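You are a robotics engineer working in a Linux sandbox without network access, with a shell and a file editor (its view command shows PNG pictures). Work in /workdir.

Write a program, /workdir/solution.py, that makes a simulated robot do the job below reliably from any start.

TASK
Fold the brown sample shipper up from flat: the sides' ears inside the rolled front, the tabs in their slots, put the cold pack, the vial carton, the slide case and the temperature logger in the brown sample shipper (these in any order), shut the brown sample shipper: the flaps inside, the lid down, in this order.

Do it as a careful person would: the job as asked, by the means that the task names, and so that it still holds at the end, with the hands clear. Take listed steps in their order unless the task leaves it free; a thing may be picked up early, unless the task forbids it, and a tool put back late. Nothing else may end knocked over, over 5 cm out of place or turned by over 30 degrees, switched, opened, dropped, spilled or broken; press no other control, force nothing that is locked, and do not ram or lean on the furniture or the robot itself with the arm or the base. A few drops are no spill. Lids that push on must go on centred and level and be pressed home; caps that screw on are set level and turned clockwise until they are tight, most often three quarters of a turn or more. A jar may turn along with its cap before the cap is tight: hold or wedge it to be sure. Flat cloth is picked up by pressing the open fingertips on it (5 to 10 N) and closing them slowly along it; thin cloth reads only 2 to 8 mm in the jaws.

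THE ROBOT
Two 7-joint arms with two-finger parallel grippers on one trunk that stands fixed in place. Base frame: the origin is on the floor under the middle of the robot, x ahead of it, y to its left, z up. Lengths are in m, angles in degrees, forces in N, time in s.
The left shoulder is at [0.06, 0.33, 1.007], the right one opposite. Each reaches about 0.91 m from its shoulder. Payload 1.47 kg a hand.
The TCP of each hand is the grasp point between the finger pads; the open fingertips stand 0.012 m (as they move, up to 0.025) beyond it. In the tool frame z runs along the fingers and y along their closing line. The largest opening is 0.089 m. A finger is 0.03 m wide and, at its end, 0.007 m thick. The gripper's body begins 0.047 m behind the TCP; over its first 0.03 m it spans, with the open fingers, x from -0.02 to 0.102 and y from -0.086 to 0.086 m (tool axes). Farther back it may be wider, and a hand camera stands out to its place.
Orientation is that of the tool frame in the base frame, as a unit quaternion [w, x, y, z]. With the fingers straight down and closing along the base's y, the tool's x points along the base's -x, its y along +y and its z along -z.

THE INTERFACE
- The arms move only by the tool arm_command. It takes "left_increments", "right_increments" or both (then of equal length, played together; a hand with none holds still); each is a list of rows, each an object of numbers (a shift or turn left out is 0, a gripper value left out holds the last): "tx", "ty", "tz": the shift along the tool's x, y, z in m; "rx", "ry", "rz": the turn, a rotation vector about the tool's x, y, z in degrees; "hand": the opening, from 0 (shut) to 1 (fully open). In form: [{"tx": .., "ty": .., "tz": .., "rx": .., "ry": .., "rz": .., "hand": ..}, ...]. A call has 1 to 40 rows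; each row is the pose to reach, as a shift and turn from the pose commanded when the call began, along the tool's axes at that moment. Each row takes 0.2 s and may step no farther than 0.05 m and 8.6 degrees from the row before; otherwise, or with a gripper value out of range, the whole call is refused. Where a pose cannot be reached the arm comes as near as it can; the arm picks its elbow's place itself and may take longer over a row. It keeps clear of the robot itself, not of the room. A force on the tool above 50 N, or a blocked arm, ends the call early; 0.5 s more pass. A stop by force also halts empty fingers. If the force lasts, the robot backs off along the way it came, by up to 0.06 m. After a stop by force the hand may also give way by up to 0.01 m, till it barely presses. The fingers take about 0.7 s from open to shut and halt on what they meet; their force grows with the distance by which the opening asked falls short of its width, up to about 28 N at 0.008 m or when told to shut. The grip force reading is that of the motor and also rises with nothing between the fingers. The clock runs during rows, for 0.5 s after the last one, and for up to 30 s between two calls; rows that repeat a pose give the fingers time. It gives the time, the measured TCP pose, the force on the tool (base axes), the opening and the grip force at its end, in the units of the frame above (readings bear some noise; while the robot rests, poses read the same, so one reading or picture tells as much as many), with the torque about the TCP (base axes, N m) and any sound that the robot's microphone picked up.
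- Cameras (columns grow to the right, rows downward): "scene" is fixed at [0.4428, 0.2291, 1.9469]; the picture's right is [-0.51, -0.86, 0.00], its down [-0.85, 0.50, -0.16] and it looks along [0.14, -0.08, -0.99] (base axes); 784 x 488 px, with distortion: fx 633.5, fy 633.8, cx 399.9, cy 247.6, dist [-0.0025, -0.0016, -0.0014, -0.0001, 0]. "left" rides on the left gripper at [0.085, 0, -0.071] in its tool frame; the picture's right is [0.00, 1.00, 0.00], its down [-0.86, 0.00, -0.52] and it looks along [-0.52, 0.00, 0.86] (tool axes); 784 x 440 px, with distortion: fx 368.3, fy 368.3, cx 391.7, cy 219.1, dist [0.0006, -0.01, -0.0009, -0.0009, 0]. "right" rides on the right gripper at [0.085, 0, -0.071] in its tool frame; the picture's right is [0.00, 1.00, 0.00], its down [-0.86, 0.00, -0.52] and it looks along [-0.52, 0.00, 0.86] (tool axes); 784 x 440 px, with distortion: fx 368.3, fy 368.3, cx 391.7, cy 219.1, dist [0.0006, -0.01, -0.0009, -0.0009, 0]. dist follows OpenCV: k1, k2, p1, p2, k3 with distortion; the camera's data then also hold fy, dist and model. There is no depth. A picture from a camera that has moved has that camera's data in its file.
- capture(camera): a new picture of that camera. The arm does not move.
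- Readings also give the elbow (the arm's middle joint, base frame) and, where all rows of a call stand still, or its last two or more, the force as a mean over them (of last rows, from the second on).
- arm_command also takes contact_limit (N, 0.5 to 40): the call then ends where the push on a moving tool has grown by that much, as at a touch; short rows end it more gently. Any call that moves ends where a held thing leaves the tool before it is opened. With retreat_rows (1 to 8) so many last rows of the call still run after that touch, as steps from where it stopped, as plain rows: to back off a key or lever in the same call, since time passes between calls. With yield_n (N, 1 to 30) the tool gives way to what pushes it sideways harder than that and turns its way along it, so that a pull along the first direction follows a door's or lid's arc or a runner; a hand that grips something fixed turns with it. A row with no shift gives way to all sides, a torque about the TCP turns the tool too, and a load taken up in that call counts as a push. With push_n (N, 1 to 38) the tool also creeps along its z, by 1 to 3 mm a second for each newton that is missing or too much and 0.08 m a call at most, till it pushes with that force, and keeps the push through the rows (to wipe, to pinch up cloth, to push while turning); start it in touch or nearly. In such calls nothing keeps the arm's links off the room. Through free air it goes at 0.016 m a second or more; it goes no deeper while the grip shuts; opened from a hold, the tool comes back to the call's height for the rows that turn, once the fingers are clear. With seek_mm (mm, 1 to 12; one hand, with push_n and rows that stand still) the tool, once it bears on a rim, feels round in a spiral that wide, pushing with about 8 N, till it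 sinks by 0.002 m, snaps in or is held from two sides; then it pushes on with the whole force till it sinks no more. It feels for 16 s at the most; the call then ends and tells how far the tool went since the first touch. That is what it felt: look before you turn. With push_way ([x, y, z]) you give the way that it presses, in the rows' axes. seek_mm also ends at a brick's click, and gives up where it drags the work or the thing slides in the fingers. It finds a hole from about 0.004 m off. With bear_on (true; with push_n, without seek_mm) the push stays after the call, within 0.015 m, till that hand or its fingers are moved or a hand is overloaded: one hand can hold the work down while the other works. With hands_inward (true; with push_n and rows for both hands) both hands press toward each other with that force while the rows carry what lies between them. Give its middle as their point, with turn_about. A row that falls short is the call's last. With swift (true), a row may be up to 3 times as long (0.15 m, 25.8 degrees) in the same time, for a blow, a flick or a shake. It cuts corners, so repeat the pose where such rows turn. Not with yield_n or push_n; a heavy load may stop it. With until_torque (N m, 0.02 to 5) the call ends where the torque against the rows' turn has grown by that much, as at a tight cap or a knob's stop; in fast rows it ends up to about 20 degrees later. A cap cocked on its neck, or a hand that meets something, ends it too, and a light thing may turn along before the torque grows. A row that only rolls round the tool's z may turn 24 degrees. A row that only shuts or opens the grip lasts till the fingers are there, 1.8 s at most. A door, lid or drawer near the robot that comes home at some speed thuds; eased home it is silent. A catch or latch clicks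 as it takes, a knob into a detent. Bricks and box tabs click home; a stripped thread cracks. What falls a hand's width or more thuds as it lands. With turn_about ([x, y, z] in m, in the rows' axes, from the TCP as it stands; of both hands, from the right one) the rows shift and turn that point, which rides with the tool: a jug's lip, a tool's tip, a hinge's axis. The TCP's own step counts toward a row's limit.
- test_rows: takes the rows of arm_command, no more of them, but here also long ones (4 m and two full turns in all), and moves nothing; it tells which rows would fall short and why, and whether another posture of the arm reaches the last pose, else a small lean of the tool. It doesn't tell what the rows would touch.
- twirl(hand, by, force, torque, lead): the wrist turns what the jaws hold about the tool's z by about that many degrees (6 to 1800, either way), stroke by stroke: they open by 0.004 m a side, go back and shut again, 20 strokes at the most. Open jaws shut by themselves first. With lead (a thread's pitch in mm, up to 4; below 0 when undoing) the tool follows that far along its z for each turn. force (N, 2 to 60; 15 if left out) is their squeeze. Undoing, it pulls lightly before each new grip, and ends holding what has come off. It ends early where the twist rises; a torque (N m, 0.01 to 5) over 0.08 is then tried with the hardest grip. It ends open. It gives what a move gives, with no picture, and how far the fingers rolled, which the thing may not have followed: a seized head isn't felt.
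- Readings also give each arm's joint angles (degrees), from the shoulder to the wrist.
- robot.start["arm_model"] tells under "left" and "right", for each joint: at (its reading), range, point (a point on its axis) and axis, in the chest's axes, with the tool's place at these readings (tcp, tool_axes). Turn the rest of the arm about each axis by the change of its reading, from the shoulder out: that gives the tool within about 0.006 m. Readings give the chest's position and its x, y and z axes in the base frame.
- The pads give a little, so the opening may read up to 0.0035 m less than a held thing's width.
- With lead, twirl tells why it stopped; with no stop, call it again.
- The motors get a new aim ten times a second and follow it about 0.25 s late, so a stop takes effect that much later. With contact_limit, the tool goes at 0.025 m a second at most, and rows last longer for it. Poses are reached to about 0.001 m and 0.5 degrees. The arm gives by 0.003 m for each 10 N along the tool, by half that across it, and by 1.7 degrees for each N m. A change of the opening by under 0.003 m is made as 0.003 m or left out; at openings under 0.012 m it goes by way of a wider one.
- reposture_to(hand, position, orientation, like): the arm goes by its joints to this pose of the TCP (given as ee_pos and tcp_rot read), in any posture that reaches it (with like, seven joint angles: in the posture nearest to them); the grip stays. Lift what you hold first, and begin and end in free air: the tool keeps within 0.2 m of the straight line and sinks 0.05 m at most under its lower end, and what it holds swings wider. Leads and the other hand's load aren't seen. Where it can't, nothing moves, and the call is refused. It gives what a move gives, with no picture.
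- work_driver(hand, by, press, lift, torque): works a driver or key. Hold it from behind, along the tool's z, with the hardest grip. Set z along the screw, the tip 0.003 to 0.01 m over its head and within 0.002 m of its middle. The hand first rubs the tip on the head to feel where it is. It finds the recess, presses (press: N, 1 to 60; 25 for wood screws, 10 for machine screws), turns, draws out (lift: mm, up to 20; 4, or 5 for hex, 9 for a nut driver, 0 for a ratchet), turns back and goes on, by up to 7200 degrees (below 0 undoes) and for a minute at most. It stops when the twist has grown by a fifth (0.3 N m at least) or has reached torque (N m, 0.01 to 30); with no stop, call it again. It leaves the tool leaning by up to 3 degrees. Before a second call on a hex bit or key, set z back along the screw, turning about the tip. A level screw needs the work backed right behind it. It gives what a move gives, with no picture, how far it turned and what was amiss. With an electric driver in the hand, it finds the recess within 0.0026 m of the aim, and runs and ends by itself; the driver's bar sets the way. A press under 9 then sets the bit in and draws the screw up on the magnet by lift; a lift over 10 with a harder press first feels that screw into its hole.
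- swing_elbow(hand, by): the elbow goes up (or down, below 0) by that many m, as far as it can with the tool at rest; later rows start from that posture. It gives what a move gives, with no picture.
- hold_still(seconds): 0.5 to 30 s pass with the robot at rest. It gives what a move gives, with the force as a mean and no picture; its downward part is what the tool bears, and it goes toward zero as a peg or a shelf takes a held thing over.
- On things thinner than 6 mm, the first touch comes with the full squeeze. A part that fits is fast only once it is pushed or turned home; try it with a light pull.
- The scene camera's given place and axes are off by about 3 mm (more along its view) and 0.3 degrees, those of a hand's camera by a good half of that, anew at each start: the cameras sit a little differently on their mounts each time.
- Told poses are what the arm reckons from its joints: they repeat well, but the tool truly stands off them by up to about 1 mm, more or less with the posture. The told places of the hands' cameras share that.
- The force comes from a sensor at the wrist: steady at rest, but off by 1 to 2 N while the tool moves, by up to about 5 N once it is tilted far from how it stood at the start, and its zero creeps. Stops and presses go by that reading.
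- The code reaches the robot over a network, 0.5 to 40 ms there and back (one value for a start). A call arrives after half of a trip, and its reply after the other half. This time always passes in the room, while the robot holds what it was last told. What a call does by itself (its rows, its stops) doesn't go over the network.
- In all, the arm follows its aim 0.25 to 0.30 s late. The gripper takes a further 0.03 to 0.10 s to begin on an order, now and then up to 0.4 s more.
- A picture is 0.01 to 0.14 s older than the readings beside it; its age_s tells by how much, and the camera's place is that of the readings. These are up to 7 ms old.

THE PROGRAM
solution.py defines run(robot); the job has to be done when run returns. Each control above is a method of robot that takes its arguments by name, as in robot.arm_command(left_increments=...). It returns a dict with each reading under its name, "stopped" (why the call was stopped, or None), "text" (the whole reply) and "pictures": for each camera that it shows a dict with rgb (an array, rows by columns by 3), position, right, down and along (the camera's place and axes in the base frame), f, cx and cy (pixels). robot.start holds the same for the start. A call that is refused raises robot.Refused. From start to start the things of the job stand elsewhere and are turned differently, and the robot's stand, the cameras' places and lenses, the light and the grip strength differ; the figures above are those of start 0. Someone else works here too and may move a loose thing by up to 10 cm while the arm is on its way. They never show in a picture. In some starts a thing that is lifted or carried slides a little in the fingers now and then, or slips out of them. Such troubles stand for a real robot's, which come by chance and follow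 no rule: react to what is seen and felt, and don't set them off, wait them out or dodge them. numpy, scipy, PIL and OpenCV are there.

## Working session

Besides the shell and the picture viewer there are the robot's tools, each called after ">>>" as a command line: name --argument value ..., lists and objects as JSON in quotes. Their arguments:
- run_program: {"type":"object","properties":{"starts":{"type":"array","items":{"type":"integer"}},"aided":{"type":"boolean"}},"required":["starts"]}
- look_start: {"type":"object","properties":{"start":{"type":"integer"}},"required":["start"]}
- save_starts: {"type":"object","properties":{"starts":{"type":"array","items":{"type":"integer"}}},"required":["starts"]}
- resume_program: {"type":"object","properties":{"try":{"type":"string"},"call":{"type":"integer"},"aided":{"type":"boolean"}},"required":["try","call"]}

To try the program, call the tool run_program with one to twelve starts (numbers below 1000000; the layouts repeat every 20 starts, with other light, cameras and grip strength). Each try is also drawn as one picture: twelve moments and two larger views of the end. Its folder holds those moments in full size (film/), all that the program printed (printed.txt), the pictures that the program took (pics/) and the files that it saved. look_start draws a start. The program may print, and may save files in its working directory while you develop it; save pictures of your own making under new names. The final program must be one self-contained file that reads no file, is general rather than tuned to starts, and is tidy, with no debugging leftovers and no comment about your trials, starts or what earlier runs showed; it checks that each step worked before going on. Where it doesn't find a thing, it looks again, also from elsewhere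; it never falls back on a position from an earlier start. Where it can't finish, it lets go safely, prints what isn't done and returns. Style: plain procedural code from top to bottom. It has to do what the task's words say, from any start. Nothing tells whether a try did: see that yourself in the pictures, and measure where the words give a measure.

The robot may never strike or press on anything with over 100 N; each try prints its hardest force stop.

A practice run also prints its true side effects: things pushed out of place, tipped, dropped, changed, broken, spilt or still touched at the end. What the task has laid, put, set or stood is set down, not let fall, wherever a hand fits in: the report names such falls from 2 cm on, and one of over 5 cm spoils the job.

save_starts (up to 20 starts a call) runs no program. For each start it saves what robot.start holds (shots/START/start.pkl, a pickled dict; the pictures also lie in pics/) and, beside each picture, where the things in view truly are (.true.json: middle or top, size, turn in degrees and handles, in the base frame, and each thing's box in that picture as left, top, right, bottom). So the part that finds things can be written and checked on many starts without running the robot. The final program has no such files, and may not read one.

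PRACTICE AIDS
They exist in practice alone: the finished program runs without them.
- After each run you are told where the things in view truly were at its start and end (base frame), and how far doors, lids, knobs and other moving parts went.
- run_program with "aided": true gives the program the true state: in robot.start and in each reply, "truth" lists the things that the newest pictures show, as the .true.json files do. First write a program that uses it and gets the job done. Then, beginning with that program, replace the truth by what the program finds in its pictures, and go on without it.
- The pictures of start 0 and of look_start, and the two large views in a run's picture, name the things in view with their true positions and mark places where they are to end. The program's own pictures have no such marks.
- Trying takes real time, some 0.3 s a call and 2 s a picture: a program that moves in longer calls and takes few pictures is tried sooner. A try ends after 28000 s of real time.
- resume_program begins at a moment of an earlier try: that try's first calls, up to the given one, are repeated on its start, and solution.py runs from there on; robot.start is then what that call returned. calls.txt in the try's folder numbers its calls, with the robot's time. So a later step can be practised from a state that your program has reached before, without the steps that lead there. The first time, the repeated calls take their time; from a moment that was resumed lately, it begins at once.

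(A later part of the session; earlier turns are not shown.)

>>> run_program --starts '[100,120,103,104,105,106]' --aided true

```text
start 100: the program ran to its end; ended at 1162 s after 778 calls; force stops 0; side effects: none; picture: runs/058_start100/film.png
truly, at the start (base frame, m): brown sample shipper middle [0.583, 0.273, 0.851], turned 0.0 degrees; cold pack middle [0.534, -0.124, 0.858], turned -85.0 degrees; brown sample shipper inside top [0.583, 0.274, 0.853], turned 0.0 degrees; vial carton middle [0.564, -0.013, 0.861], turned 33.0 degrees; slide case middle [0.628, -0.052, 0.858], turned -91.0 degrees; temperature logger middle [0.73, -0.019, 0.858], turned -74.0 degrees; brown sample shipper left front ear middle [0.483, 0.156, 0.851], turned to -0.0 degrees (shut 90.0, open 0.0); brown sample shipper left side middle [0.483, 0.273, 0.851], turned to 0.0 degrees (shut 90.0, open 0.0); brown sample shipper front wall middle [0.582, 0.158, 0.851], turned to -0.0 degrees (shut 90.0, open 0.0); brown sample shipper wall top middle [0.582, 0.132, 0.851], turned to 0.0 degrees (shut 90.0, open 0.0); brown sample shipper inner wall middle [0.581, 0.107, 0.851], turned to 0.0 degrees (shut 90.0, open 0.0); thumb nut middle [0.501, -0.403, 0.876], turned -90.0 degrees; brown sample shipper left back ear middle [0.484, 0.387, 0.851], turned to 0.0 degrees (shut 90.0, open 0.0); purple vial middle [0.501, -0.445, 0.876], turned -90.0 degrees; thumb nut middle [0.585, -0.403, 0.876], turned -90.0 degrees; brown sample shipper back wall middle [0.583, 0.387, 0.851], turned to -0.0 degrees (shut 90.0, open 0.0)
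truly, at the end (base frame, m): brown sample shipper middle [0.542, -0.165, 0.851], turned -1.0 degrees; brown sample shipper inside top [0.542, -0.164, 0.853], turned -1.0 degrees; brown sample shipper left front ear middle [0.492, -0.253, 0.874], turned to 89.6 degrees (shut 90.0, open 0.0); thumb nut middle [0.501, -0.403, 0.876], turned -90.0 degrees; brown sample shipper wall top middle [0.54, -0.254, 0.896], turned to 91.4 degrees (shut 90.0, open 0.0); purple vial middle [0.501, -0.445, 0.876], turned -90.0 degrees; brown sample shipper left side middle [0.465, -0.164, 0.874], turned to 89.3 degrees (shut 90.0, open 0.0); brown sample shipper left lid wing middle [0.469, -0.162, 0.877], turned to 87.5 degrees (shut 90.0, open 0.0); brown sample shipper front wall middle [0.54, -0.257, 0.874], turned to 89.4 degrees (shut 90.0, open 0.0); brown sample shipper inner wall middle [0.54, -0.25, 0.874], turned to 87.7 degrees (shut 90.0, open 0.0); brown sample shipper lid flap middle [0.54, -0.244, 0.874], turned to 99.5 degrees (shut 90.0, open 0.0); red vial middle [0.543, -0.445, 0.876], turned -90.0 degrees; brown sample shipper lid middle [0.542, -0.161, 0.894], turned to 91.0 degrees (shut 90.0, open 0.0); thumb nut middle [0.585, -0.403, 0.876], turned -90.0 degrees; blue vial middle [0.543, -0.487, 0.876], turned -90.0 degrees; yellow vial middle [0.585, -0.445, 0.876], turned -90.0 degrees
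truly, parts that move: brown sample shipper left front ear turns from 90 (shut) to 0 (open) degrees: -0 at the start, -9.1 to 163.5 on the way, 89.6 at the end; brown sample shipper left side turns from 90 (shut) to 0 (open) degrees: 0 at the start, 0 to 138.8 on the way, 89.3 at the end; brown sample shipper front wall turns from 90 (shut) to 0 (open) degrees: -0 at the start, -0.1 to 90.8 on the way, 89.4 at the end; brown sample shipper wall top turns from 90 (shut) to 0 (open) degrees: 0 at the start, 0 to 93.8 on the way, 91.4 at the end; brown sample shipper inner wall turns from 90 (shut) to 0 (open) degrees: 0 at the start, 0 to 140.4 on the way, 87.7 at the end; brown sample shipper left back ear turns from 90 (shut) to 0 (open) degrees: 0 at the start, -9 to 164.1 on the way, 93.2 at the end; brown sample shipper back wall turns from 90 (shut) to 0 (open) degrees: -0 at the start, -1.9 to 6.1 on the way, 6 at the end; brown sample shipper left lid wing turns from 90 (shut) to 0 (open) degrees: 0 at the start, 0 to 100 on the way, 87.5 at the end
Trouble: emulated.
Trouble: emulated.
Trouble: emulated.
Trouble: the vial carton is not in the fingers.
Trouble: emulated.
The shipper is folded, loaded and shut.

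start 120: the program ran to its end; ended at 1003 s after 665 calls; force stops 0; side effects: none; picture: runs/058_start120/film.png
truly, at the start (base frame, m): brown sample shipper middle [0.583, 0.273, 0.851], turned 0.0 degrees; cold pack middle [0.534, -0.124, 0.858], turned -85.0 degrees; brown sample shipper inside top [0.583, 0.274, 0.853], turned 0.0 degrees; vial carton middle [0.564, -0.013, 0.861], turned 33.0 degrees; slide case middle [0.628, -0.052, 0.858], turned -91.0 degrees; temperature logger middle [0.73, -0.019, 0.858], turned -74.0 degrees; brown sample shipper left front ear middle [0.483, 0.156, 0.851], turned to -0.0 degrees (shut 90.0, open 0.0); brown sample shipper left side middle [0.483, 0.273, 0.851], turned to 0.0 degrees (shut 90.0, open 0.0); thumb nut middle [0.501, -0.403, 0.876], turned -90.0 degrees; brown sample shipper left back ear middle [0.484, 0.387, 0.851], turned to 0.0 degrees (shut 90.0, open 0.0); brown sample shipper front wall middle [0.582, 0.158, 0.851], turned to -0.0 degrees (shut 90.0, open 0.0); brown sample shipper wall top middle [0.582, 0.132, 0.851], turned to 0.0 degrees (shut 90.0, open 0.0); brown sample shipper inner wall middle [0.581, 0.107, 0.851], turned to 0.0 degrees (shut 90.0, open 0.0); purple vial middle [0.501, -0.445, 0.876], turned -90.0 degrees; thumb nut middle [0.585, -0.403, 0.876], turned -90.0 degrees; red vial middle [0.543, -0.445, 0.876], turned -90.0 degrees
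truly, at the end (base frame, m): brown sample shipper middle [0.538, -0.166, 0.851], turned -1.0 degrees; brown sample shipper left front ear middle [0.488, -0.253, 0.874], turned to 89.6 degrees (shut 90.0, open 0.0); thumb nut middle [0.501, -0.403, 0.876], turned -90.0 degrees; brown sample shipper wall top middle [0.536, -0.254, 0.896], turned to 91.6 degrees (shut 90.0, open 0.0); purple vial middle [0.501, -0.445, 0.876], turned -90.0 degrees; brown sample shipper left side middle [0.461, -0.164, 0.874], turned to 89.3 degrees (shut 90.0, open 0.0); brown sample shipper left lid wing middle [0.465, -0.162, 0.877], turned to 87.5 degrees (shut 90.0, open 0.0); brown sample shipper front wall middle [0.536, -0.258, 0.874], turned to 89.4 degrees (shut 90.0, open 0.0); brown sample shipper inner wall middle [0.536, -0.251, 0.874], turned to 87.5 degrees (shut 90.0, open 0.0); brown sample shipper lid flap middle [0.536, -0.244, 0.875], turned to 99.9 degrees (shut 90.0, open 0.0); red vial middle [0.543, -0.445, 0.876], turned -90.0 degrees; brown sample shipper lid middle [0.538, -0.161, 0.895], turned to 90.6 degrees (shut 90.0, open 0.0); thumb nut middle [0.585, -0.403, 0.876], turned -90.0 degrees; blue vial middle [0.543, -0.487, 0.876], turned -90.0 degrees; yellow vial middle [0.585, -0.445, 0.876], turned -90.0 degrees; vial holder middle [0.585, -0.445, 0.888], turned -90.0 degrees
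truly, parts that move: brown sample shipper left front ear turns from 90 (shut) to 0 (open) degrees: -0 at the start, -8.4 to 164 on the way, 89.6 at the end; brown sample shipper left side turns from 90 (shut) to 0 (open) degrees: 0 at the start, 0 to 138.5 on the way, 89.3 at the end; brown sample shipper left back ear turns from 90 (shut) to 0 (open) degrees: 0 at the start, -8.4 to 163.6 on the way, 94 at the end; brown sample shipper front wall turns from 90 (shut) to 0 (open) degrees: -0 at the start, -0.1 to 90.8 on the way, 89.4 at the end; brown sample shipper wall top turns from 90 (shut) to 0 (open) degrees: 0 at the start, -0.3 to 93.9 on the way, 91.6 at the end; brown sample shipper inner wall turns from 90 (shut) to 0 (open) degrees: 0 at the start, 0 to 140.5 on the way, 87.5 at the end; brown sample shipper left lid wing turns from 90 (shut) to 0 (open) degrees: 0 at the start, 0 to 102.9 on the way, 87.5 at the end; brown sample shipper back wall turns from 90 (shut) to 0 (open) degrees: -0 at the start, -1.9 to 6.4 on the way, 6.3 at the end
Trouble: emulated.
Trouble: the cold pack is not in the fingers.
Trouble: emulated.
Trouble: emulated.
The shipper is folded, loaded and shut.

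start 103: the program ran to its end; ended at 847 s after 568 calls; force stops 0; side effects: none; picture: runs/058_start103/film.png
truly, at the start (base frame, m): brown sample shipper middle [0.475, 0.199, 0.851], turned -21.0 degrees; cold pack middle [0.376, -0.071, 0.858], turned -126.0 degrees; brown sample shipper inside top [0.475, 0.201, 0.853], turned -21.0 degrees; vial carton middle [0.477, -0.073, 0.861], turned -93.0 degrees; slide case middle [0.534, -0.072, 0.858], turned -81.0 degrees; temperature logger middle [0.602, -0.024, 0.858], turned -96.0 degrees; brown sample shipper left front ear middle [0.34, 0.126, 0.851], turned to -0.0 degrees (shut 90.0, open 0.0); brown sample shipper left side middle [0.382, 0.235, 0.851], turned to 0.0 degrees (shut 90.0, open 0.0); brown sample shipper front wall middle [0.434, 0.093, 0.851], turned to -0.0 degrees (shut 90.0, open 0.0); brown sample shipper wall top middle [0.424, 0.069, 0.851], turned to 0.0 degrees (shut 90.0, open 0.0); brown sample shipper inner wall middle [0.415, 0.045, 0.851], turned to 0.0 degrees (shut 90.0, open 0.0); brown sample shipper left back ear middle [0.424, 0.341, 0.851], turned to 0.0 degrees (shut 90.0, open 0.0); brown sample shipper back wall middle [0.516, 0.306, 0.851], turned to -0.0 degrees (shut 90.0, open 0.0); brown sample shipper right front ear middle [0.525, 0.055, 0.851], turned to -0.0 degrees (shut 90.0, open 0.0); brown sample shipper right side middle [0.567, 0.164, 0.851], turned to 0.0 degrees (shut 90.0, open 0.0); brown sample shipper right back ear middle [0.608, 0.27, 0.851], turned to 0.0 degrees (shut 90.0, open 0.0)
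truly, at the end (base frame, m): brown sample shipper middle [0.471, -0.105, 0.851], turned 0.0 degrees; brown sample shipper inside top [0.471, -0.104, 0.853], turned 0.0 degrees; thumb nut middle [0.401, -0.453, 0.876], turned -90.0 degrees; brown sample shipper left front ear middle [0.423, -0.193, 0.874], turned to 89.6 degrees (shut 90.0, open 0.0); brown sample shipper wall top middle [0.471, -0.194, 0.896], turned to 90.9 degrees (shut 90.0, open 0.0); purple vial middle [0.401, -0.495, 0.876], turned -90.0 degrees; thumb nut middle [0.485, -0.453, 0.876], turned -90.0 degrees; brown sample shipper front wall middle [0.471, -0.197, 0.874], turned to 89.4 degrees (shut 90.0, open 0.0); brown sample shipper inner wall middle [0.471, -0.19, 0.874], turned to 88.2 degrees (shut 90.0, open 0.0); red vial middle [0.443, -0.495, 0.876], turned -90.0 degrees; brown sample shipper lid flap middle [0.471, -0.183, 0.873], turned to 100.4 degrees (shut 90.0, open 0.0); thermometer middle [0.569, -0.453, 0.904], turned -90.0 degrees; yellow vial middle [0.485, -0.495, 0.876], turned -90.0 degrees; brown sample shipper left side middle [0.394, -0.105, 0.874], turned to 89.3 degrees (shut 90.0, open 0.0); blue vial middle [0.443, -0.537, 0.876], turned -90.0 degrees; brown sample shipper left lid wing middle [0.398, -0.103, 0.876], turned to 87.5 degrees (shut 90.0, open 0.0)
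truly, parts that move: brown sample shipper left front ear turns from 90 (shut) to 0 (open) degrees: -0 at the start, -11.2 to 162.5 on the way, 89.6 at the end; brown sample shipper left side turns from 90 (shut) to 0 (open) degrees: 0 at the start, 0 to 139.8 on the way, 89.3 at the end; brown sample shipper front wall turns from 90 (shut) to 0 (open) degrees: -0 at the start, -0.1 to 90.7 on the way, 89.4 at the end; brown sample shipper wall top turns from 90 (shut) to 0 (open) degrees: 0 at the start, -0.2 to 92.9 on the way, 90.9 at the end; brown sample shipper inner wall turns from 90 (shut) to 0 (open) degrees: 0 at the start, 0 to 138 on the way, 88.2 at the end; brown sample shipper left back ear turns from 90 (shut) to 0 (open) degrees: 0 at the start, -11.2 to 162.3 on the way, 91.9 at the end; brown sample shipper back wall turns from 90 (shut) to 0 (open) degrees: -0 at the start, -2 to 6.1 on the way, 6.1 at the end; brown sample shipper right front ear turns from 90 (shut) to 0 (open) degrees: -0 at the start, -1.8 to 160.6 on the way, 89.6 at the end
Trouble: emulated.
The shipper is folded, loaded and shut.

start 104: the program ran to its end; ended at 984 s after 658 calls; force stops 0; side effects: none; picture: runs/058_start104/film.png
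truly, at the start (base frame, m): brown sample shipper middle [0.608, 0.073, 0.851], turned 18.0 degrees; cold pack middle [0.524, -0.224, 0.858], turned 112.0 degrees; brown sample shipper inside top [0.608, 0.075, 0.853], turned 18.0 degrees; vial carton middle [0.6, -0.172, 0.861], turned -99.0 degrees; slide case middle [0.67, -0.244, 0.858], turned -84.0 degrees; temperature logger middle [0.742, -0.19, 0.858], turned -78.0 degrees; brown sample shipper left back ear middle [0.479, 0.15, 0.851], turned to 0.0 degrees (shut 90.0, open 0.0); brown sample shipper left side middle [0.514, 0.042, 0.851], turned to 0.0 degrees (shut 90.0, open 0.0); brown sample shipper left lid wing middle [0.453, 0.26, 0.851], turned to 0.0 degrees (shut 90.0, open 0.0); brown sample shipper back wall middle [0.573, 0.182, 0.851], turned to -0.0 degrees (shut 90.0, open 0.0); brown sample shipper left front ear middle [0.55, -0.069, 0.851], turned to -0.0 degrees (shut 90.0, open 0.0); brown sample shipper lid middle [0.539, 0.285, 0.851], turned to 0.0 degrees (shut 90.0, open 0.0); brown sample shipper front wall middle [0.644, -0.036, 0.851], turned to -0.0 degrees (shut 90.0, open 0.0); brown sample shipper right back ear middle [0.667, 0.212, 0.851], turned to 0.0 degrees (shut 90.0, open 0.0); brown sample shipper lid flap middle [0.507, 0.384, 0.851], turned to 0.0 degrees (shut 90.0, open 0.0); brown sample shipper wall top middle [0.652, -0.06, 0.851], turned to 0.0 degrees (shut 90.0, open 0.0)
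truly, at the end (base frame, m): brown sample shipper middle [0.567, -0.168, 0.851], turned -2.0 degrees; brown sample shipper inside top [0.567, -0.166, 0.853], turned -2.0 degrees; brown sample shipper left front ear middle [0.516, -0.255, 0.874], turned to 89.6 degrees (shut 90.0, open 0.0); brown sample shipper wall top middle [0.564, -0.256, 0.896], turned to 92.7 degrees (shut 90.0, open 0.0); brown sample shipper left side middle [0.49, -0.165, 0.874], turned to 89.5 degrees (shut 90.0, open 0.0); brown sample shipper left lid wing middle [0.495, -0.163, 0.875], turned to 87.6 degrees (shut 90.0, open 0.0); brown sample shipper front wall middle [0.564, -0.26, 0.874], turned to 89.4 degrees (shut 90.0, open 0.0); brown sample shipper inner wall middle [0.564, -0.253, 0.874], turned to 86.4 degrees (shut 90.0, open 0.0); brown sample shipper lid flap middle [0.564, -0.246, 0.872], turned to 99.2 degrees (shut 90.0, open 0.0); brown sample shipper lid middle [0.567, -0.163, 0.893], turned to 91.8 degrees (shut 90.0, open 0.0); thumb nut middle [0.551, -0.553, 0.876], turned -90.0 degrees; purple vial middle [0.551, -0.595, 0.876], turned -90.0 degrees; brown sample shipper back wall middle [0.57, -0.077, 0.874], turned to 90.5 degrees (shut 90.0, open 0.0); brown sample shipper right side middle [0.644, -0.171, 0.874], turned to 89.4 degrees (shut 90.0, open 0.0)
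truly, parts that move: brown sample shipper left back ear turns from 90 (shut) to 0 (open) degrees: 0 at the start, -3.3 to 159.7 on the way, 90.1 at the end; brown sample shipper left side turns from 90 (shut) to 0 (open) degrees: 0 at the start, 0 to 136 on the way, 89.5 at the end; brown sample shipper left lid wing turns from 90 (shut) to 0 (open) degrees: 0 at the start, -0.1 to 104.9 on the way, 87.6 at the end; brown sample shipper back wall turns from 90 (shut) to 0 (open) degrees: -0 at the start, -1.9 to 90.5 on the way, 90.5 at the end; brown sample shipper left front ear turns from 90 (shut) to 0 (open) degrees: -0 at the start, -3.3 to 161.1 on the way, 89.6 at the end; brown sample shipper lid turns from 90 (shut) to 0 (open) degrees: 0 at the start, -0.9 to 91.8 on the way, 91.8 at the end; brown sample shipper front wall turns from 90 (shut) to 0 (open) degrees: -0 at the start, -0.2 to 90.8 on the way, 89.4 at the end; brown sample shipper right back ear turns from 90 (shut) to 0 (open) degrees: 0 at the start, -1.6 to 162.3 on the way, 91.1 at the end
Trouble: emulated.
Trouble: the slide case is not in the fingers.
Trouble: emulated.
The shipper is folded, loaded and shut.

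start 105: the program ran to its end; ended at 968 s after 650 calls; force stops 0; side effects: none; picture: runs/058_start105/film.png
truly, at the start (base frame, m): brown sample shipper middle [0.552, 0.096, 0.851], turned -19.0 degrees; cold pack middle [0.476, -0.185, 0.858], turned -97.0 degrees; brown sample shipper inside top [0.553, 0.097, 0.853], turned -19.0 degrees; vial carton middle [0.631, -0.115, 0.861], turned -78.0 degrees; slide case middle [0.609, -0.21, 0.858], turned -90.0 degrees; temperature logger middle [0.715, -0.231, 0.858], turned -121.0 degrees; brown sample shipper left side middle [0.458, 0.128, 0.851], turned to 0.0 degrees (shut 90.0, open 0.0); brown sample shipper left front ear middle [0.421, 0.017, 0.851], turned to -0.0 degrees (shut 90.0, open 0.0); brown sample shipper front wall middle [0.515, -0.012, 0.851], turned to -0.0 degrees (shut 90.0, open 0.0); brown sample shipper inner wall middle [0.498, -0.061, 0.851], turned to 0.0 degrees (shut 90.0, open 0.0); brown sample shipper left back ear middle [0.495, 0.235, 0.851], turned to 0.0 degrees (shut 90.0, open 0.0); brown sample shipper wall top middle [0.507, -0.037, 0.851], turned to 0.0 degrees (shut 90.0, open 0.0); brown sample shipper back wall middle [0.589, 0.204, 0.851], turned to -0.0 degrees (shut 90.0, open 0.0); brown sample shipper right side middle [0.646, 0.064, 0.851], turned to 0.0 degrees (shut 90.0, open 0.0); brown sample shipper right front ear middle [0.608, -0.047, 0.851], turned to -0.0 degrees (shut 90.0, open 0.0); brown sample shipper left lid wing middle [0.54, 0.339, 0.851], turned to 0.0 degrees (shut 90.0, open 0.0)
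truly, at the end (base frame, m): brown sample shipper middle [0.543, -0.166, 0.851], turned -1.0 degrees; brown sample shipper inside top [0.543, -0.165, 0.853], turned -1.0 degrees; brown sample shipper left front ear middle [0.493, -0.254, 0.874], turned to 89.6 degrees (shut 90.0, open 0.0); brown sample shipper wall top middle [0.541, -0.255, 0.896], turned to 92.3 degrees (shut 90.0, open 0.0); brown sample shipper left side middle [0.466, -0.165, 0.874], turned to 89.4 degrees (shut 90.0, open 0.0); brown sample shipper left lid wing middle [0.47, -0.163, 0.876], turned to 87.5 degrees (shut 90.0, open 0.0); brown sample shipper front wall middle [0.541, -0.258, 0.874], turned to 89.4 degrees (shut 90.0, open 0.0); brown sample shipper inner wall middle [0.541, -0.251, 0.874], turned to 86.8 degrees (shut 90.0, open 0.0); brown sample shipper lid flap middle [0.541, -0.244, 0.873], turned to 100.6 degrees (shut 90.0, open 0.0); brown sample shipper lid middle [0.543, -0.162, 0.894], turned to 91.3 degrees (shut 90.0, open 0.0); thumb nut middle [0.501, -0.553, 0.876], turned -90.0 degrees; brown sample shipper right lid wing middle [0.616, -0.166, 0.876], turned to 87.5 degrees (shut 90.0, open 0.0); brown sample shipper right side middle [0.62, -0.168, 0.874], turned to 89.4 degrees (shut 90.0, open 0.0); brown sample shipper back wall middle [0.545, -0.075, 0.874], turned to 90.6 degrees (shut 90.0, open 0.0); thumb nut middle [0.585, -0.553, 0.876], turned -90.0 degrees
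truly, parts that move: brown sample shipper left side turns from 90 (shut) to 0 (open) degrees: 0 at the start, 0 to 140.8 on the way, 89.4 at the end; brown sample shipper left front ear turns from 90 (shut) to 0 (open) degrees: -0 at the start, -13.2 to 163.9 on the way, 89.6 at the end; brown sample shipper front wall turns from 90 (shut) to 0 (open) degrees: -0 at the start, -0.1 to 90.8 on the way, 89.4 at the end; brown sample shipper inner wall turns from 90 (shut) to 0 (open) degrees: 0 at the start, 0 to 136.5 on the way, 86.8 at the end; brown sample shipper left back ear turns from 90 (shut) to 0 (open) degrees: 0 at the start, -13.2 to 163.2 on the way, 92.4 at the end; brown sample shipper wall top turns from 90 (shut) to 0 (open) degrees: 0 at the start, -0.1 to 94.4 on the way, 92.3 at the end; brown sample shipper back wall turns from 90 (shut) to 0 (open) degrees: -0 at the start, -1.9 to 90.6 on the way, 90.6 at the end; brown sample shipper right side turns from 90 (shut) to 0 (open) degrees: 0 at the start, 0 to 134.7 on the way, 89.4 at the end
Trouble: emulated.
Trouble: emulated.
Trouble: emulated.
The shipper is folded, loaded and shut.

start 106: the program ran to its end; ended at 899 s after 630 calls; force stops 0; side effects: none; picture: runs/058_start106/film.png
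truly, at the start (base frame, m): brown sample shipper middle [0.526, 0.113, 0.851], turned -7.0 degrees; cold pack middle [0.429, -0.17, 0.858], turned 57.0 degrees; brown sample shipper inside top [0.526, 0.115, 0.853], turned -7.0 degrees; vial carton middle [0.509, -0.174, 0.861], turned -96.0 degrees; slide case middle [0.575, -0.192, 0.858], turned -93.0 degrees; temperature logger middle [0.644, -0.194, 0.858], turned -101.0 degrees; brown sample shipper left side middle [0.428, 0.125, 0.851], turned to 0.0 degrees (shut 90.0, open 0.0); brown sample shipper left front ear middle [0.414, 0.009, 0.851], turned to -0.0 degrees (shut 90.0, open 0.0); brown sample shipper left back ear middle [0.441, 0.238, 0.851], turned to 0.0 degrees (shut 90.0, open 0.0); brown sample shipper front wall middle [0.513, 0.0, 0.851], turned to -0.0 degrees (shut 90.0, open 0.0); brown sample shipper wall top middle [0.509, -0.026, 0.851], turned to 0.0 degrees (shut 90.0, open 0.0); brown sample shipper back wall middle [0.54, 0.227, 0.851], turned to -0.0 degrees (shut 90.0, open 0.0); brown sample shipper inner wall middle [0.506, -0.051, 0.851], turned to 0.0 degrees (shut 90.0, open 0.0); brown sample shipper right side middle [0.625, 0.102, 0.851], turned to 0.0 degrees (shut 90.0, open 0.0); brown sample shipper left lid wing middle [0.464, 0.349, 0.851], turned to 0.0 degrees (shut 90.0, open 0.0); brown sample shipper right front ear middle [0.611, -0.014, 0.851], turned to -0.0 degrees (shut 90.0, open 0.0)
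truly, at the end (base frame, m): brown sample shipper middle [0.52, -0.164, 0.851], turned -1.0 degrees; brown sample shipper inside top [0.52, -0.162, 0.853], turned -1.0 degrees; brown sample shipper left front ear middle [0.47, -0.251, 0.874], turned to 89.6 degrees (shut 90.0, open 0.0); brown sample shipper wall top middle [0.518, -0.252, 0.896], turned to 92.6 degrees (shut 90.0, open 0.0); brown sample shipper left side middle [0.443, -0.162, 0.874], turned to 89.4 degrees (shut 90.0, open 0.0); brown sample shipper front wall middle [0.518, -0.255, 0.874], turned to 89.4 degrees (shut 90.0, open 0.0); brown sample shipper left lid wing middle [0.447, -0.161, 0.876], turned to 87.5 degrees (shut 90.0, open 0.0); brown sample shipper inner wall middle [0.519, -0.248, 0.874], turned to 86.5 degrees (shut 90.0, open 0.0); thumb nut middle [0.451, -0.503, 0.876], turned -90.0 degrees; brown sample shipper lid flap middle [0.519, -0.242, 0.874], turned to 99.0 degrees (shut 90.0, open 0.0); brown sample shipper lid middle [0.52, -0.159, 0.894], turned to 91.1 degrees (shut 90.0, open 0.0); purple vial middle [0.451, -0.545, 0.876], turned -90.0 degrees; thumb nut middle [0.535, -0.503, 0.876], turned -90.0 degrees; red vial middle [0.493, -0.545, 0.876], turned -90.0 degrees; yellow vial middle [0.535, -0.545, 0.876], turned -90.0 degrees; thermometer middle [0.619, -0.503, 0.904], turned -90.0 degrees
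truly, parts that move: brown sample shipper left side turns from 90 (shut) to 0 (open) degrees: 0 at the start, 0 to 139 on the way, 89.4 at the end; brown sample shipper left front ear turns from 90 (shut) to 0 (open) degrees: -0 at the start, -9.6 to 164.6 on the way, 89.6 at the end; brown sample shipper left back ear turns from 90 (shut) to 0 (open) degrees: 0 at the start, -9.6 to 161.4 on the way, 91.6 at the end; brown sample shipper front wall turns from 90 (shut) to 0 (open) degrees: -0 at the start, -0.1 to 90.8 on the way, 89.4 at the end; brown sample shipper wall top turns from 90 (shut) to 0 (open) degrees: 0 at the start, 0 to 94.7 on the way, 92.6 at the end; brown sample shipper back wall turns from 90 (shut) to 0 (open) degrees: -0 at the start, -1.9 to 6.2 on the way, 6.2 at the end; brown sample shipper inner wall turns from 90 (shut) to 0 (open) degrees: 0 at the start, 0 to 137.1 on the way, 86.5 at the end; brown sample shipper right side turns from 90 (shut) to 0 (open) degrees: 0 at the start, 0 to 135.5 on the way, 89.4 at the end
Trouble: emulated.
Trouble: what lies under the hand is not the vial carton.
The shipper is folded, loaded and shut.
```

```bash
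cd /workdir && for f in core see fold load lid main; do cp $f.py bak/${f}_058.py; done; wc -l core.py see.py fold.py load.py lid.py main.py dbg.py; cat build.py; ls runs | tail -10
```

```text
  257 core.py
  313 see.py
  357 fold.py
  213 load.py
  191 lid.py
   69 main.py
   58 dbg.py
 1458 total
import sys, re
src = ''.join(open(f).read() for f in ['core.py', 'see.py', 'fold.py', 'load.py', 'lid.py', 'main.py'])
if sys.argv[1:] == ['final']:
    src = ''.join(l for l in src.splitlines(True) if '#DBG' not in l)
else:
    src += open('dbg.py').read()
    if len(sys.argv) > 2 and sys.argv[1] != 'extra':
        src += '\nRESUME = (%s, %s)\n' % (sys.argv[2], open('runs/%s/state%s.txt' % (sys.argv[1], sys.argv[2])).read())
    if sys.argv[1:2] == ['extra']: src += ''.join(open(f).read() for f in sys.argv[2:])
open('solution.py', 'w').write(src)
057_start103
057_start104
057_start105
057_start113
058_start100
058_start103
058_start104
058_start105
058_start106
058_start120
```

```bash
cd /workdir && cat core.py
```

```text
import re
from itertools import product

import cv2
import numpy as np
from scipy.optimize import least_squares
from scipy.spatial import ConvexHull
from scipy.spatial.transform import Rotation

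X, Y, Z = U, V, W = np.eye(3)
DOWN = np.diag([-1.0, 1.0, -1.0])
SHOULDER = {'left': np.array([60.0, 330.0, 1007.0]), 'right': np.array([60.0, -330.0, 1007.0])}
OTHER = {'left': 'right', 'right': 'left'}
REACH, FULL_REACH = 610.0, 638.0
POSTURE = [40, -45, -21, 122, -15, 99, -143]
OPEN = 89.0
TABLE = 850.0
CAMERAS = ('scene', 'left', 'right')
ITEMS = {
    'cold pack': {'size': (75, 45, 17), 'spot': (-27, 38)},
    'vial carton': {'size': (52, 36, 22), 'spot': (32, 50)},
    'slide case': {'size': (82, 30, 17), 'spot': (32, -23)},
    'temperature logger': {'size': (60, 32, 16), 'spot': (-30, -35)},
}
WALLS = (76.5, 89.0)
S = {}


class Trouble(Exception):
    """A step did not work."""


class OutOfReach(Trouble):
    """An arm fell short of a pose."""


def sind(a):
    return np.sin(np.radians(a))


def cosd(a):
    return np.cos(np.radians(a))


def vec(*a):
    return np.array(a, float)


def unit(a):
    return np.asarray(a, float) / np.linalg.norm(a)


def rot(axis, degrees):
    return Rotation.from_rotvec(unit(axis) * np.radians(degrees)).as_matrix()


def axes(z, x):
    z = unit(z)
    x = unit(np.asarray(x, float) - z * (z @ x))
    return np.column_stack([x, np.cross(z, x), z])


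def tip_z(gap):
    """How far the fingertips stand beyond the TCP at this opening."""
    return np.sqrt(55.0 ** 2 - (gap / 2 - 9) ** 2) - 29.6


TIP = vec(0, 0, tip_z(0))
NOSE = vec(-15, 0, tip_z(0))


def measured(hand):
    w, x, y, z = S['reading'][hand + '_tcp_rot']
    return np.array(S['reading'][hand + '_ee_pos']) * 1000, Rotation.from_quat([x, y, z, w]).as_matrix()


def force(hand):
    """Force on the tool in the shipper's axes."""
    return S['turn'].T @ S['reading'][hand + '_ft_force']


def opening(hand):
    return S['reading'][hand + '_grip_width'] * 1000


def lean_and_yaw(hand, R):
    """Splits an orientation into its lean and a yaw within the range of this arm's wrist."""
    z = R[:, 2]
    axis = np.cross(-Z, z)
    size = np.linalg.norm(axis)
    lean = axis / size * np.arctan2(size, -z[2]) if size > 1e-9 else np.zeros(3)
    x = Rotation.from_rotvec(-lean).apply(R[:, 0])
    yaw = np.degrees(np.arctan2(-x[1], -x[0]))
    return lean, (yaw + 45) % 360 - 45 if hand == 'left' else 45 - (45 - yaw) % 360


def between(hand, a, b, t):
    (lean_a, yaw_a), (lean_b, yaw_b) = lean_and_yaw(hand, a[1]), lean_and_yaw(hand, b[1])
    lean = Rotation.from_rotvec(lean_a + (lean_b - lean_a) * t).as_matrix()
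    return a[0] + (b[0] - a[0]) * t, lean @ rot(Z, yaw_a + (yaw_b - yaw_a) * t) @ DOWN


def rows_needed(hand, a, b, step, turn):
    way = [between(hand, a, b, t)[1] for t in np.linspace(0, 1, 9)]
    angle = 8 * max(np.degrees(Rotation.from_matrix(p.T @ q).magnitude()) for p, q in zip(way, way[1:]))
    return max(np.linalg.norm(b[0] - a[0]) / step, angle / turn)


def increment(hand, p, R):
    p0, R0 = S['aim'][hand]
    numbers = np.r_[R0.T @ (p - p0) / 1000, Rotation.from_matrix(R0.T @ R).as_rotvec(degrees=True)]
    return dict(zip(('tx', 'ty', 'tz', 'rx', 'ry', 'rz'), numbers.tolist()))


def can_reach(hand, way):
    return 'fall short' not in S['robot'].test_rows(**{hand + '_increments': [increment(hand, p, R) for p, R, _ in way]})['text']


def move(ways, step=40.0, turn=8.0, carrying=False, **options):
    """Takes each hand through its poses (position, orientation, opening or None); true if it ended at a touch."""
    ways = {hand: way if isinstance(way, list) else [way] for hand, way in ways.items()}
    rows, legs, last = {hand: [] for hand in ways}, [], dict(S['aim'])
    for i in range(max(len(way) for way in ways.values())):
        goal = {hand: way[min(i, len(way) - 1)] for hand, way in ways.items()}
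        n = int(np.ceil(max(1, max(rows_needed(hand, last[hand], goal[hand], step, turn) for hand in ways) - 1e-6)))
        legs += [i] * n
        for hand in ways:
            rows[hand] += [between(hand, last[hand], goal[hand], j / n) + (goal[hand][2],) for j in range(1, n + 1)]
            last[hand] = goal[hand]
    for first in range(0, len(legs), 40):
        call = {}
        for hand in ways:
            part = rows[hand][first:first + 40]
            call[hand + '_increments'] = [increment(hand, p, R) | ({} if gap is None else {'hand': min(gap / OPEN, 1.0)}) for p, R, gap in part]
            S['aim'][hand] = part[-1][:2]
        reply = S['reading'] = S['robot'].arm_command(**call, **options)
        heard(reply, ways, options)  #DBG
        stopped = reply['stopped'] or ''
        S['clicks'] += str(reply.get('heard', '')).count('click')
        still = {hand: [S['aim'][hand] + (None,)] for hand in OTHER if hand not in ways}
        short = [hand for hand in ways if any(hand + ' hand out of reach' in key for key in reply)]
        for hand in OTHER if stopped else short:
            S['aim'][hand] = measured(hand)
        if 'left the tool' in stopped and not carrying:
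            row = re.search(r'row (\d+)', stopped)
            leg = legs[min(first + int(row.group(1)) - 1, len(legs) - 1) if row else first]
            return move({hand: way[min(leg, len(way) - 1):] for hand, way in (ways | still).items()}, step, turn, **options)
        if stopped and 'contact_limit' in options and 'left the tool' not in stopped:
            return True
        if stopped:
            raise Trouble(stopped)
        if short:
            raise OutOfReach('the %s hand cannot reach' % short[0])
    return False


def wait(seconds):
    S['reading'] = S['robot'].hold_still(seconds=seconds)
    note(S['reading'])  #DBG


def to_base(point):
    return S['origin'] + S['turn'] @ np.asarray(point, float)


def to_box(point):
    return S['turn'].T @ (np.asarray(point, float) - S['origin'])


def pose(point, R, local=TIP, gap=None):
    """The pose that puts a point of the tool at a point of the shipper's frame; R is in the shipper's axes."""
    R = S['turn'] @ R
    return to_base(point) - R @ np.asarray(local, float), R, gap


def where(hand, local):
    p, R = measured(hand)
    return to_box(p + R @ local)


def shifted(hand, by, gap=None):
    p, R = S['aim'][hand]
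    return p + S['turn'] @ np.asarray(by, float), R, gap


def toward_shoulder(hand, point):
    return unit((to_box(SHOULDER[hand]) - point) * vec(1, 1, 0))


def stretch(hand, p, R):
    """How far the wrist is from the shoulder in this pose."""
    d = p - 247 * R[:, 2] - SHOULDER[hand]
    along = d @ R[:, 2]
    return np.hypot(along, np.sqrt(d @ d - along ** 2) - 76)


def lean_for_reach(hand, points, R, way):
    """The least lean of the hand's top along way that brings the wrist within reach at all these points."""
    for angle in range(0, 41, 2):
        if all(stretch(hand, *pose(point, rot(np.cross(W, way), angle) @ R)[:2]) < REACH for point in points):
            break
    return rot(np.cross(W, way), angle)


def in_reach(hand, goal, limit=REACH):
    """A pose in free air, drawn toward the shoulder as far as the arm needs."""
    p, R, gap = goal
    while stretch(hand, p, R) > limit:
        p = p + 5 * unit((SHOULDER[hand] - p) * vec(1, 1, 0))
    return p, R, gap


def air(hand, *goals):
    """Takes the shut hand through points over the shipper, fingers down; each goal also names the camera's side."""
    move({hand: [in_reach(hand, pose(point, axes(-W, camera), gap=0)) for point, camera in goals]})


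def rest_pose(hand):
    """Up and back, from where the hand's camera overlooks the table."""
    side = 1 if hand == 'left' else -1
    return vec(330, 330 * side, 1130), rot(Z, 15 * side) @ DOWN, OPEN


def reposture(hand):
    """Brings an arm to rest by its joints, in the posture that their ranges are reckoned from."""
    p, R, _ = rest_pose(hand)
    turn = np.roll(Rotation.from_matrix(R).as_quat(), 1)
    S['reading'] = S['robot'].reposture_to(hand=hand, position=(p / 1000).tolist(), orientation=turn.tolist(), like=POSTURE)
    S['aim'] = {hand: measured(hand) for hand in OTHER}
    log('   unwound', hand, S['reading'][hand + '_joint angles'], S['reading']['stopped'])  #DBG


def unwind():
    for hand in OTHER:
        if np.abs(np.subtract(S['reading'][hand + '_joint angles'], POSTURE)).max() > 12:
            reposture(hand)


def park(hand):
    p, R = S['aim'][hand]
    if np.linalg.norm(p - rest_pose(hand)[0]) > 5:
        move({hand: in_reach(hand, (vec(p[0], p[1], max(p[2], 1000)), R, None))})
        try:
            move({hand: rest_pose(hand)})
        except OutOfReach:
            reposture(hand)


def leaving_order():
    """The right hand goes first, unless the left one has come over into its way."""
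    return ('left', 'right') if S['aim']['left'][0][1] < -80 else ('right', 'left')


def rest():
    for hand in leaving_order():
        park(hand)
    unwind()
```

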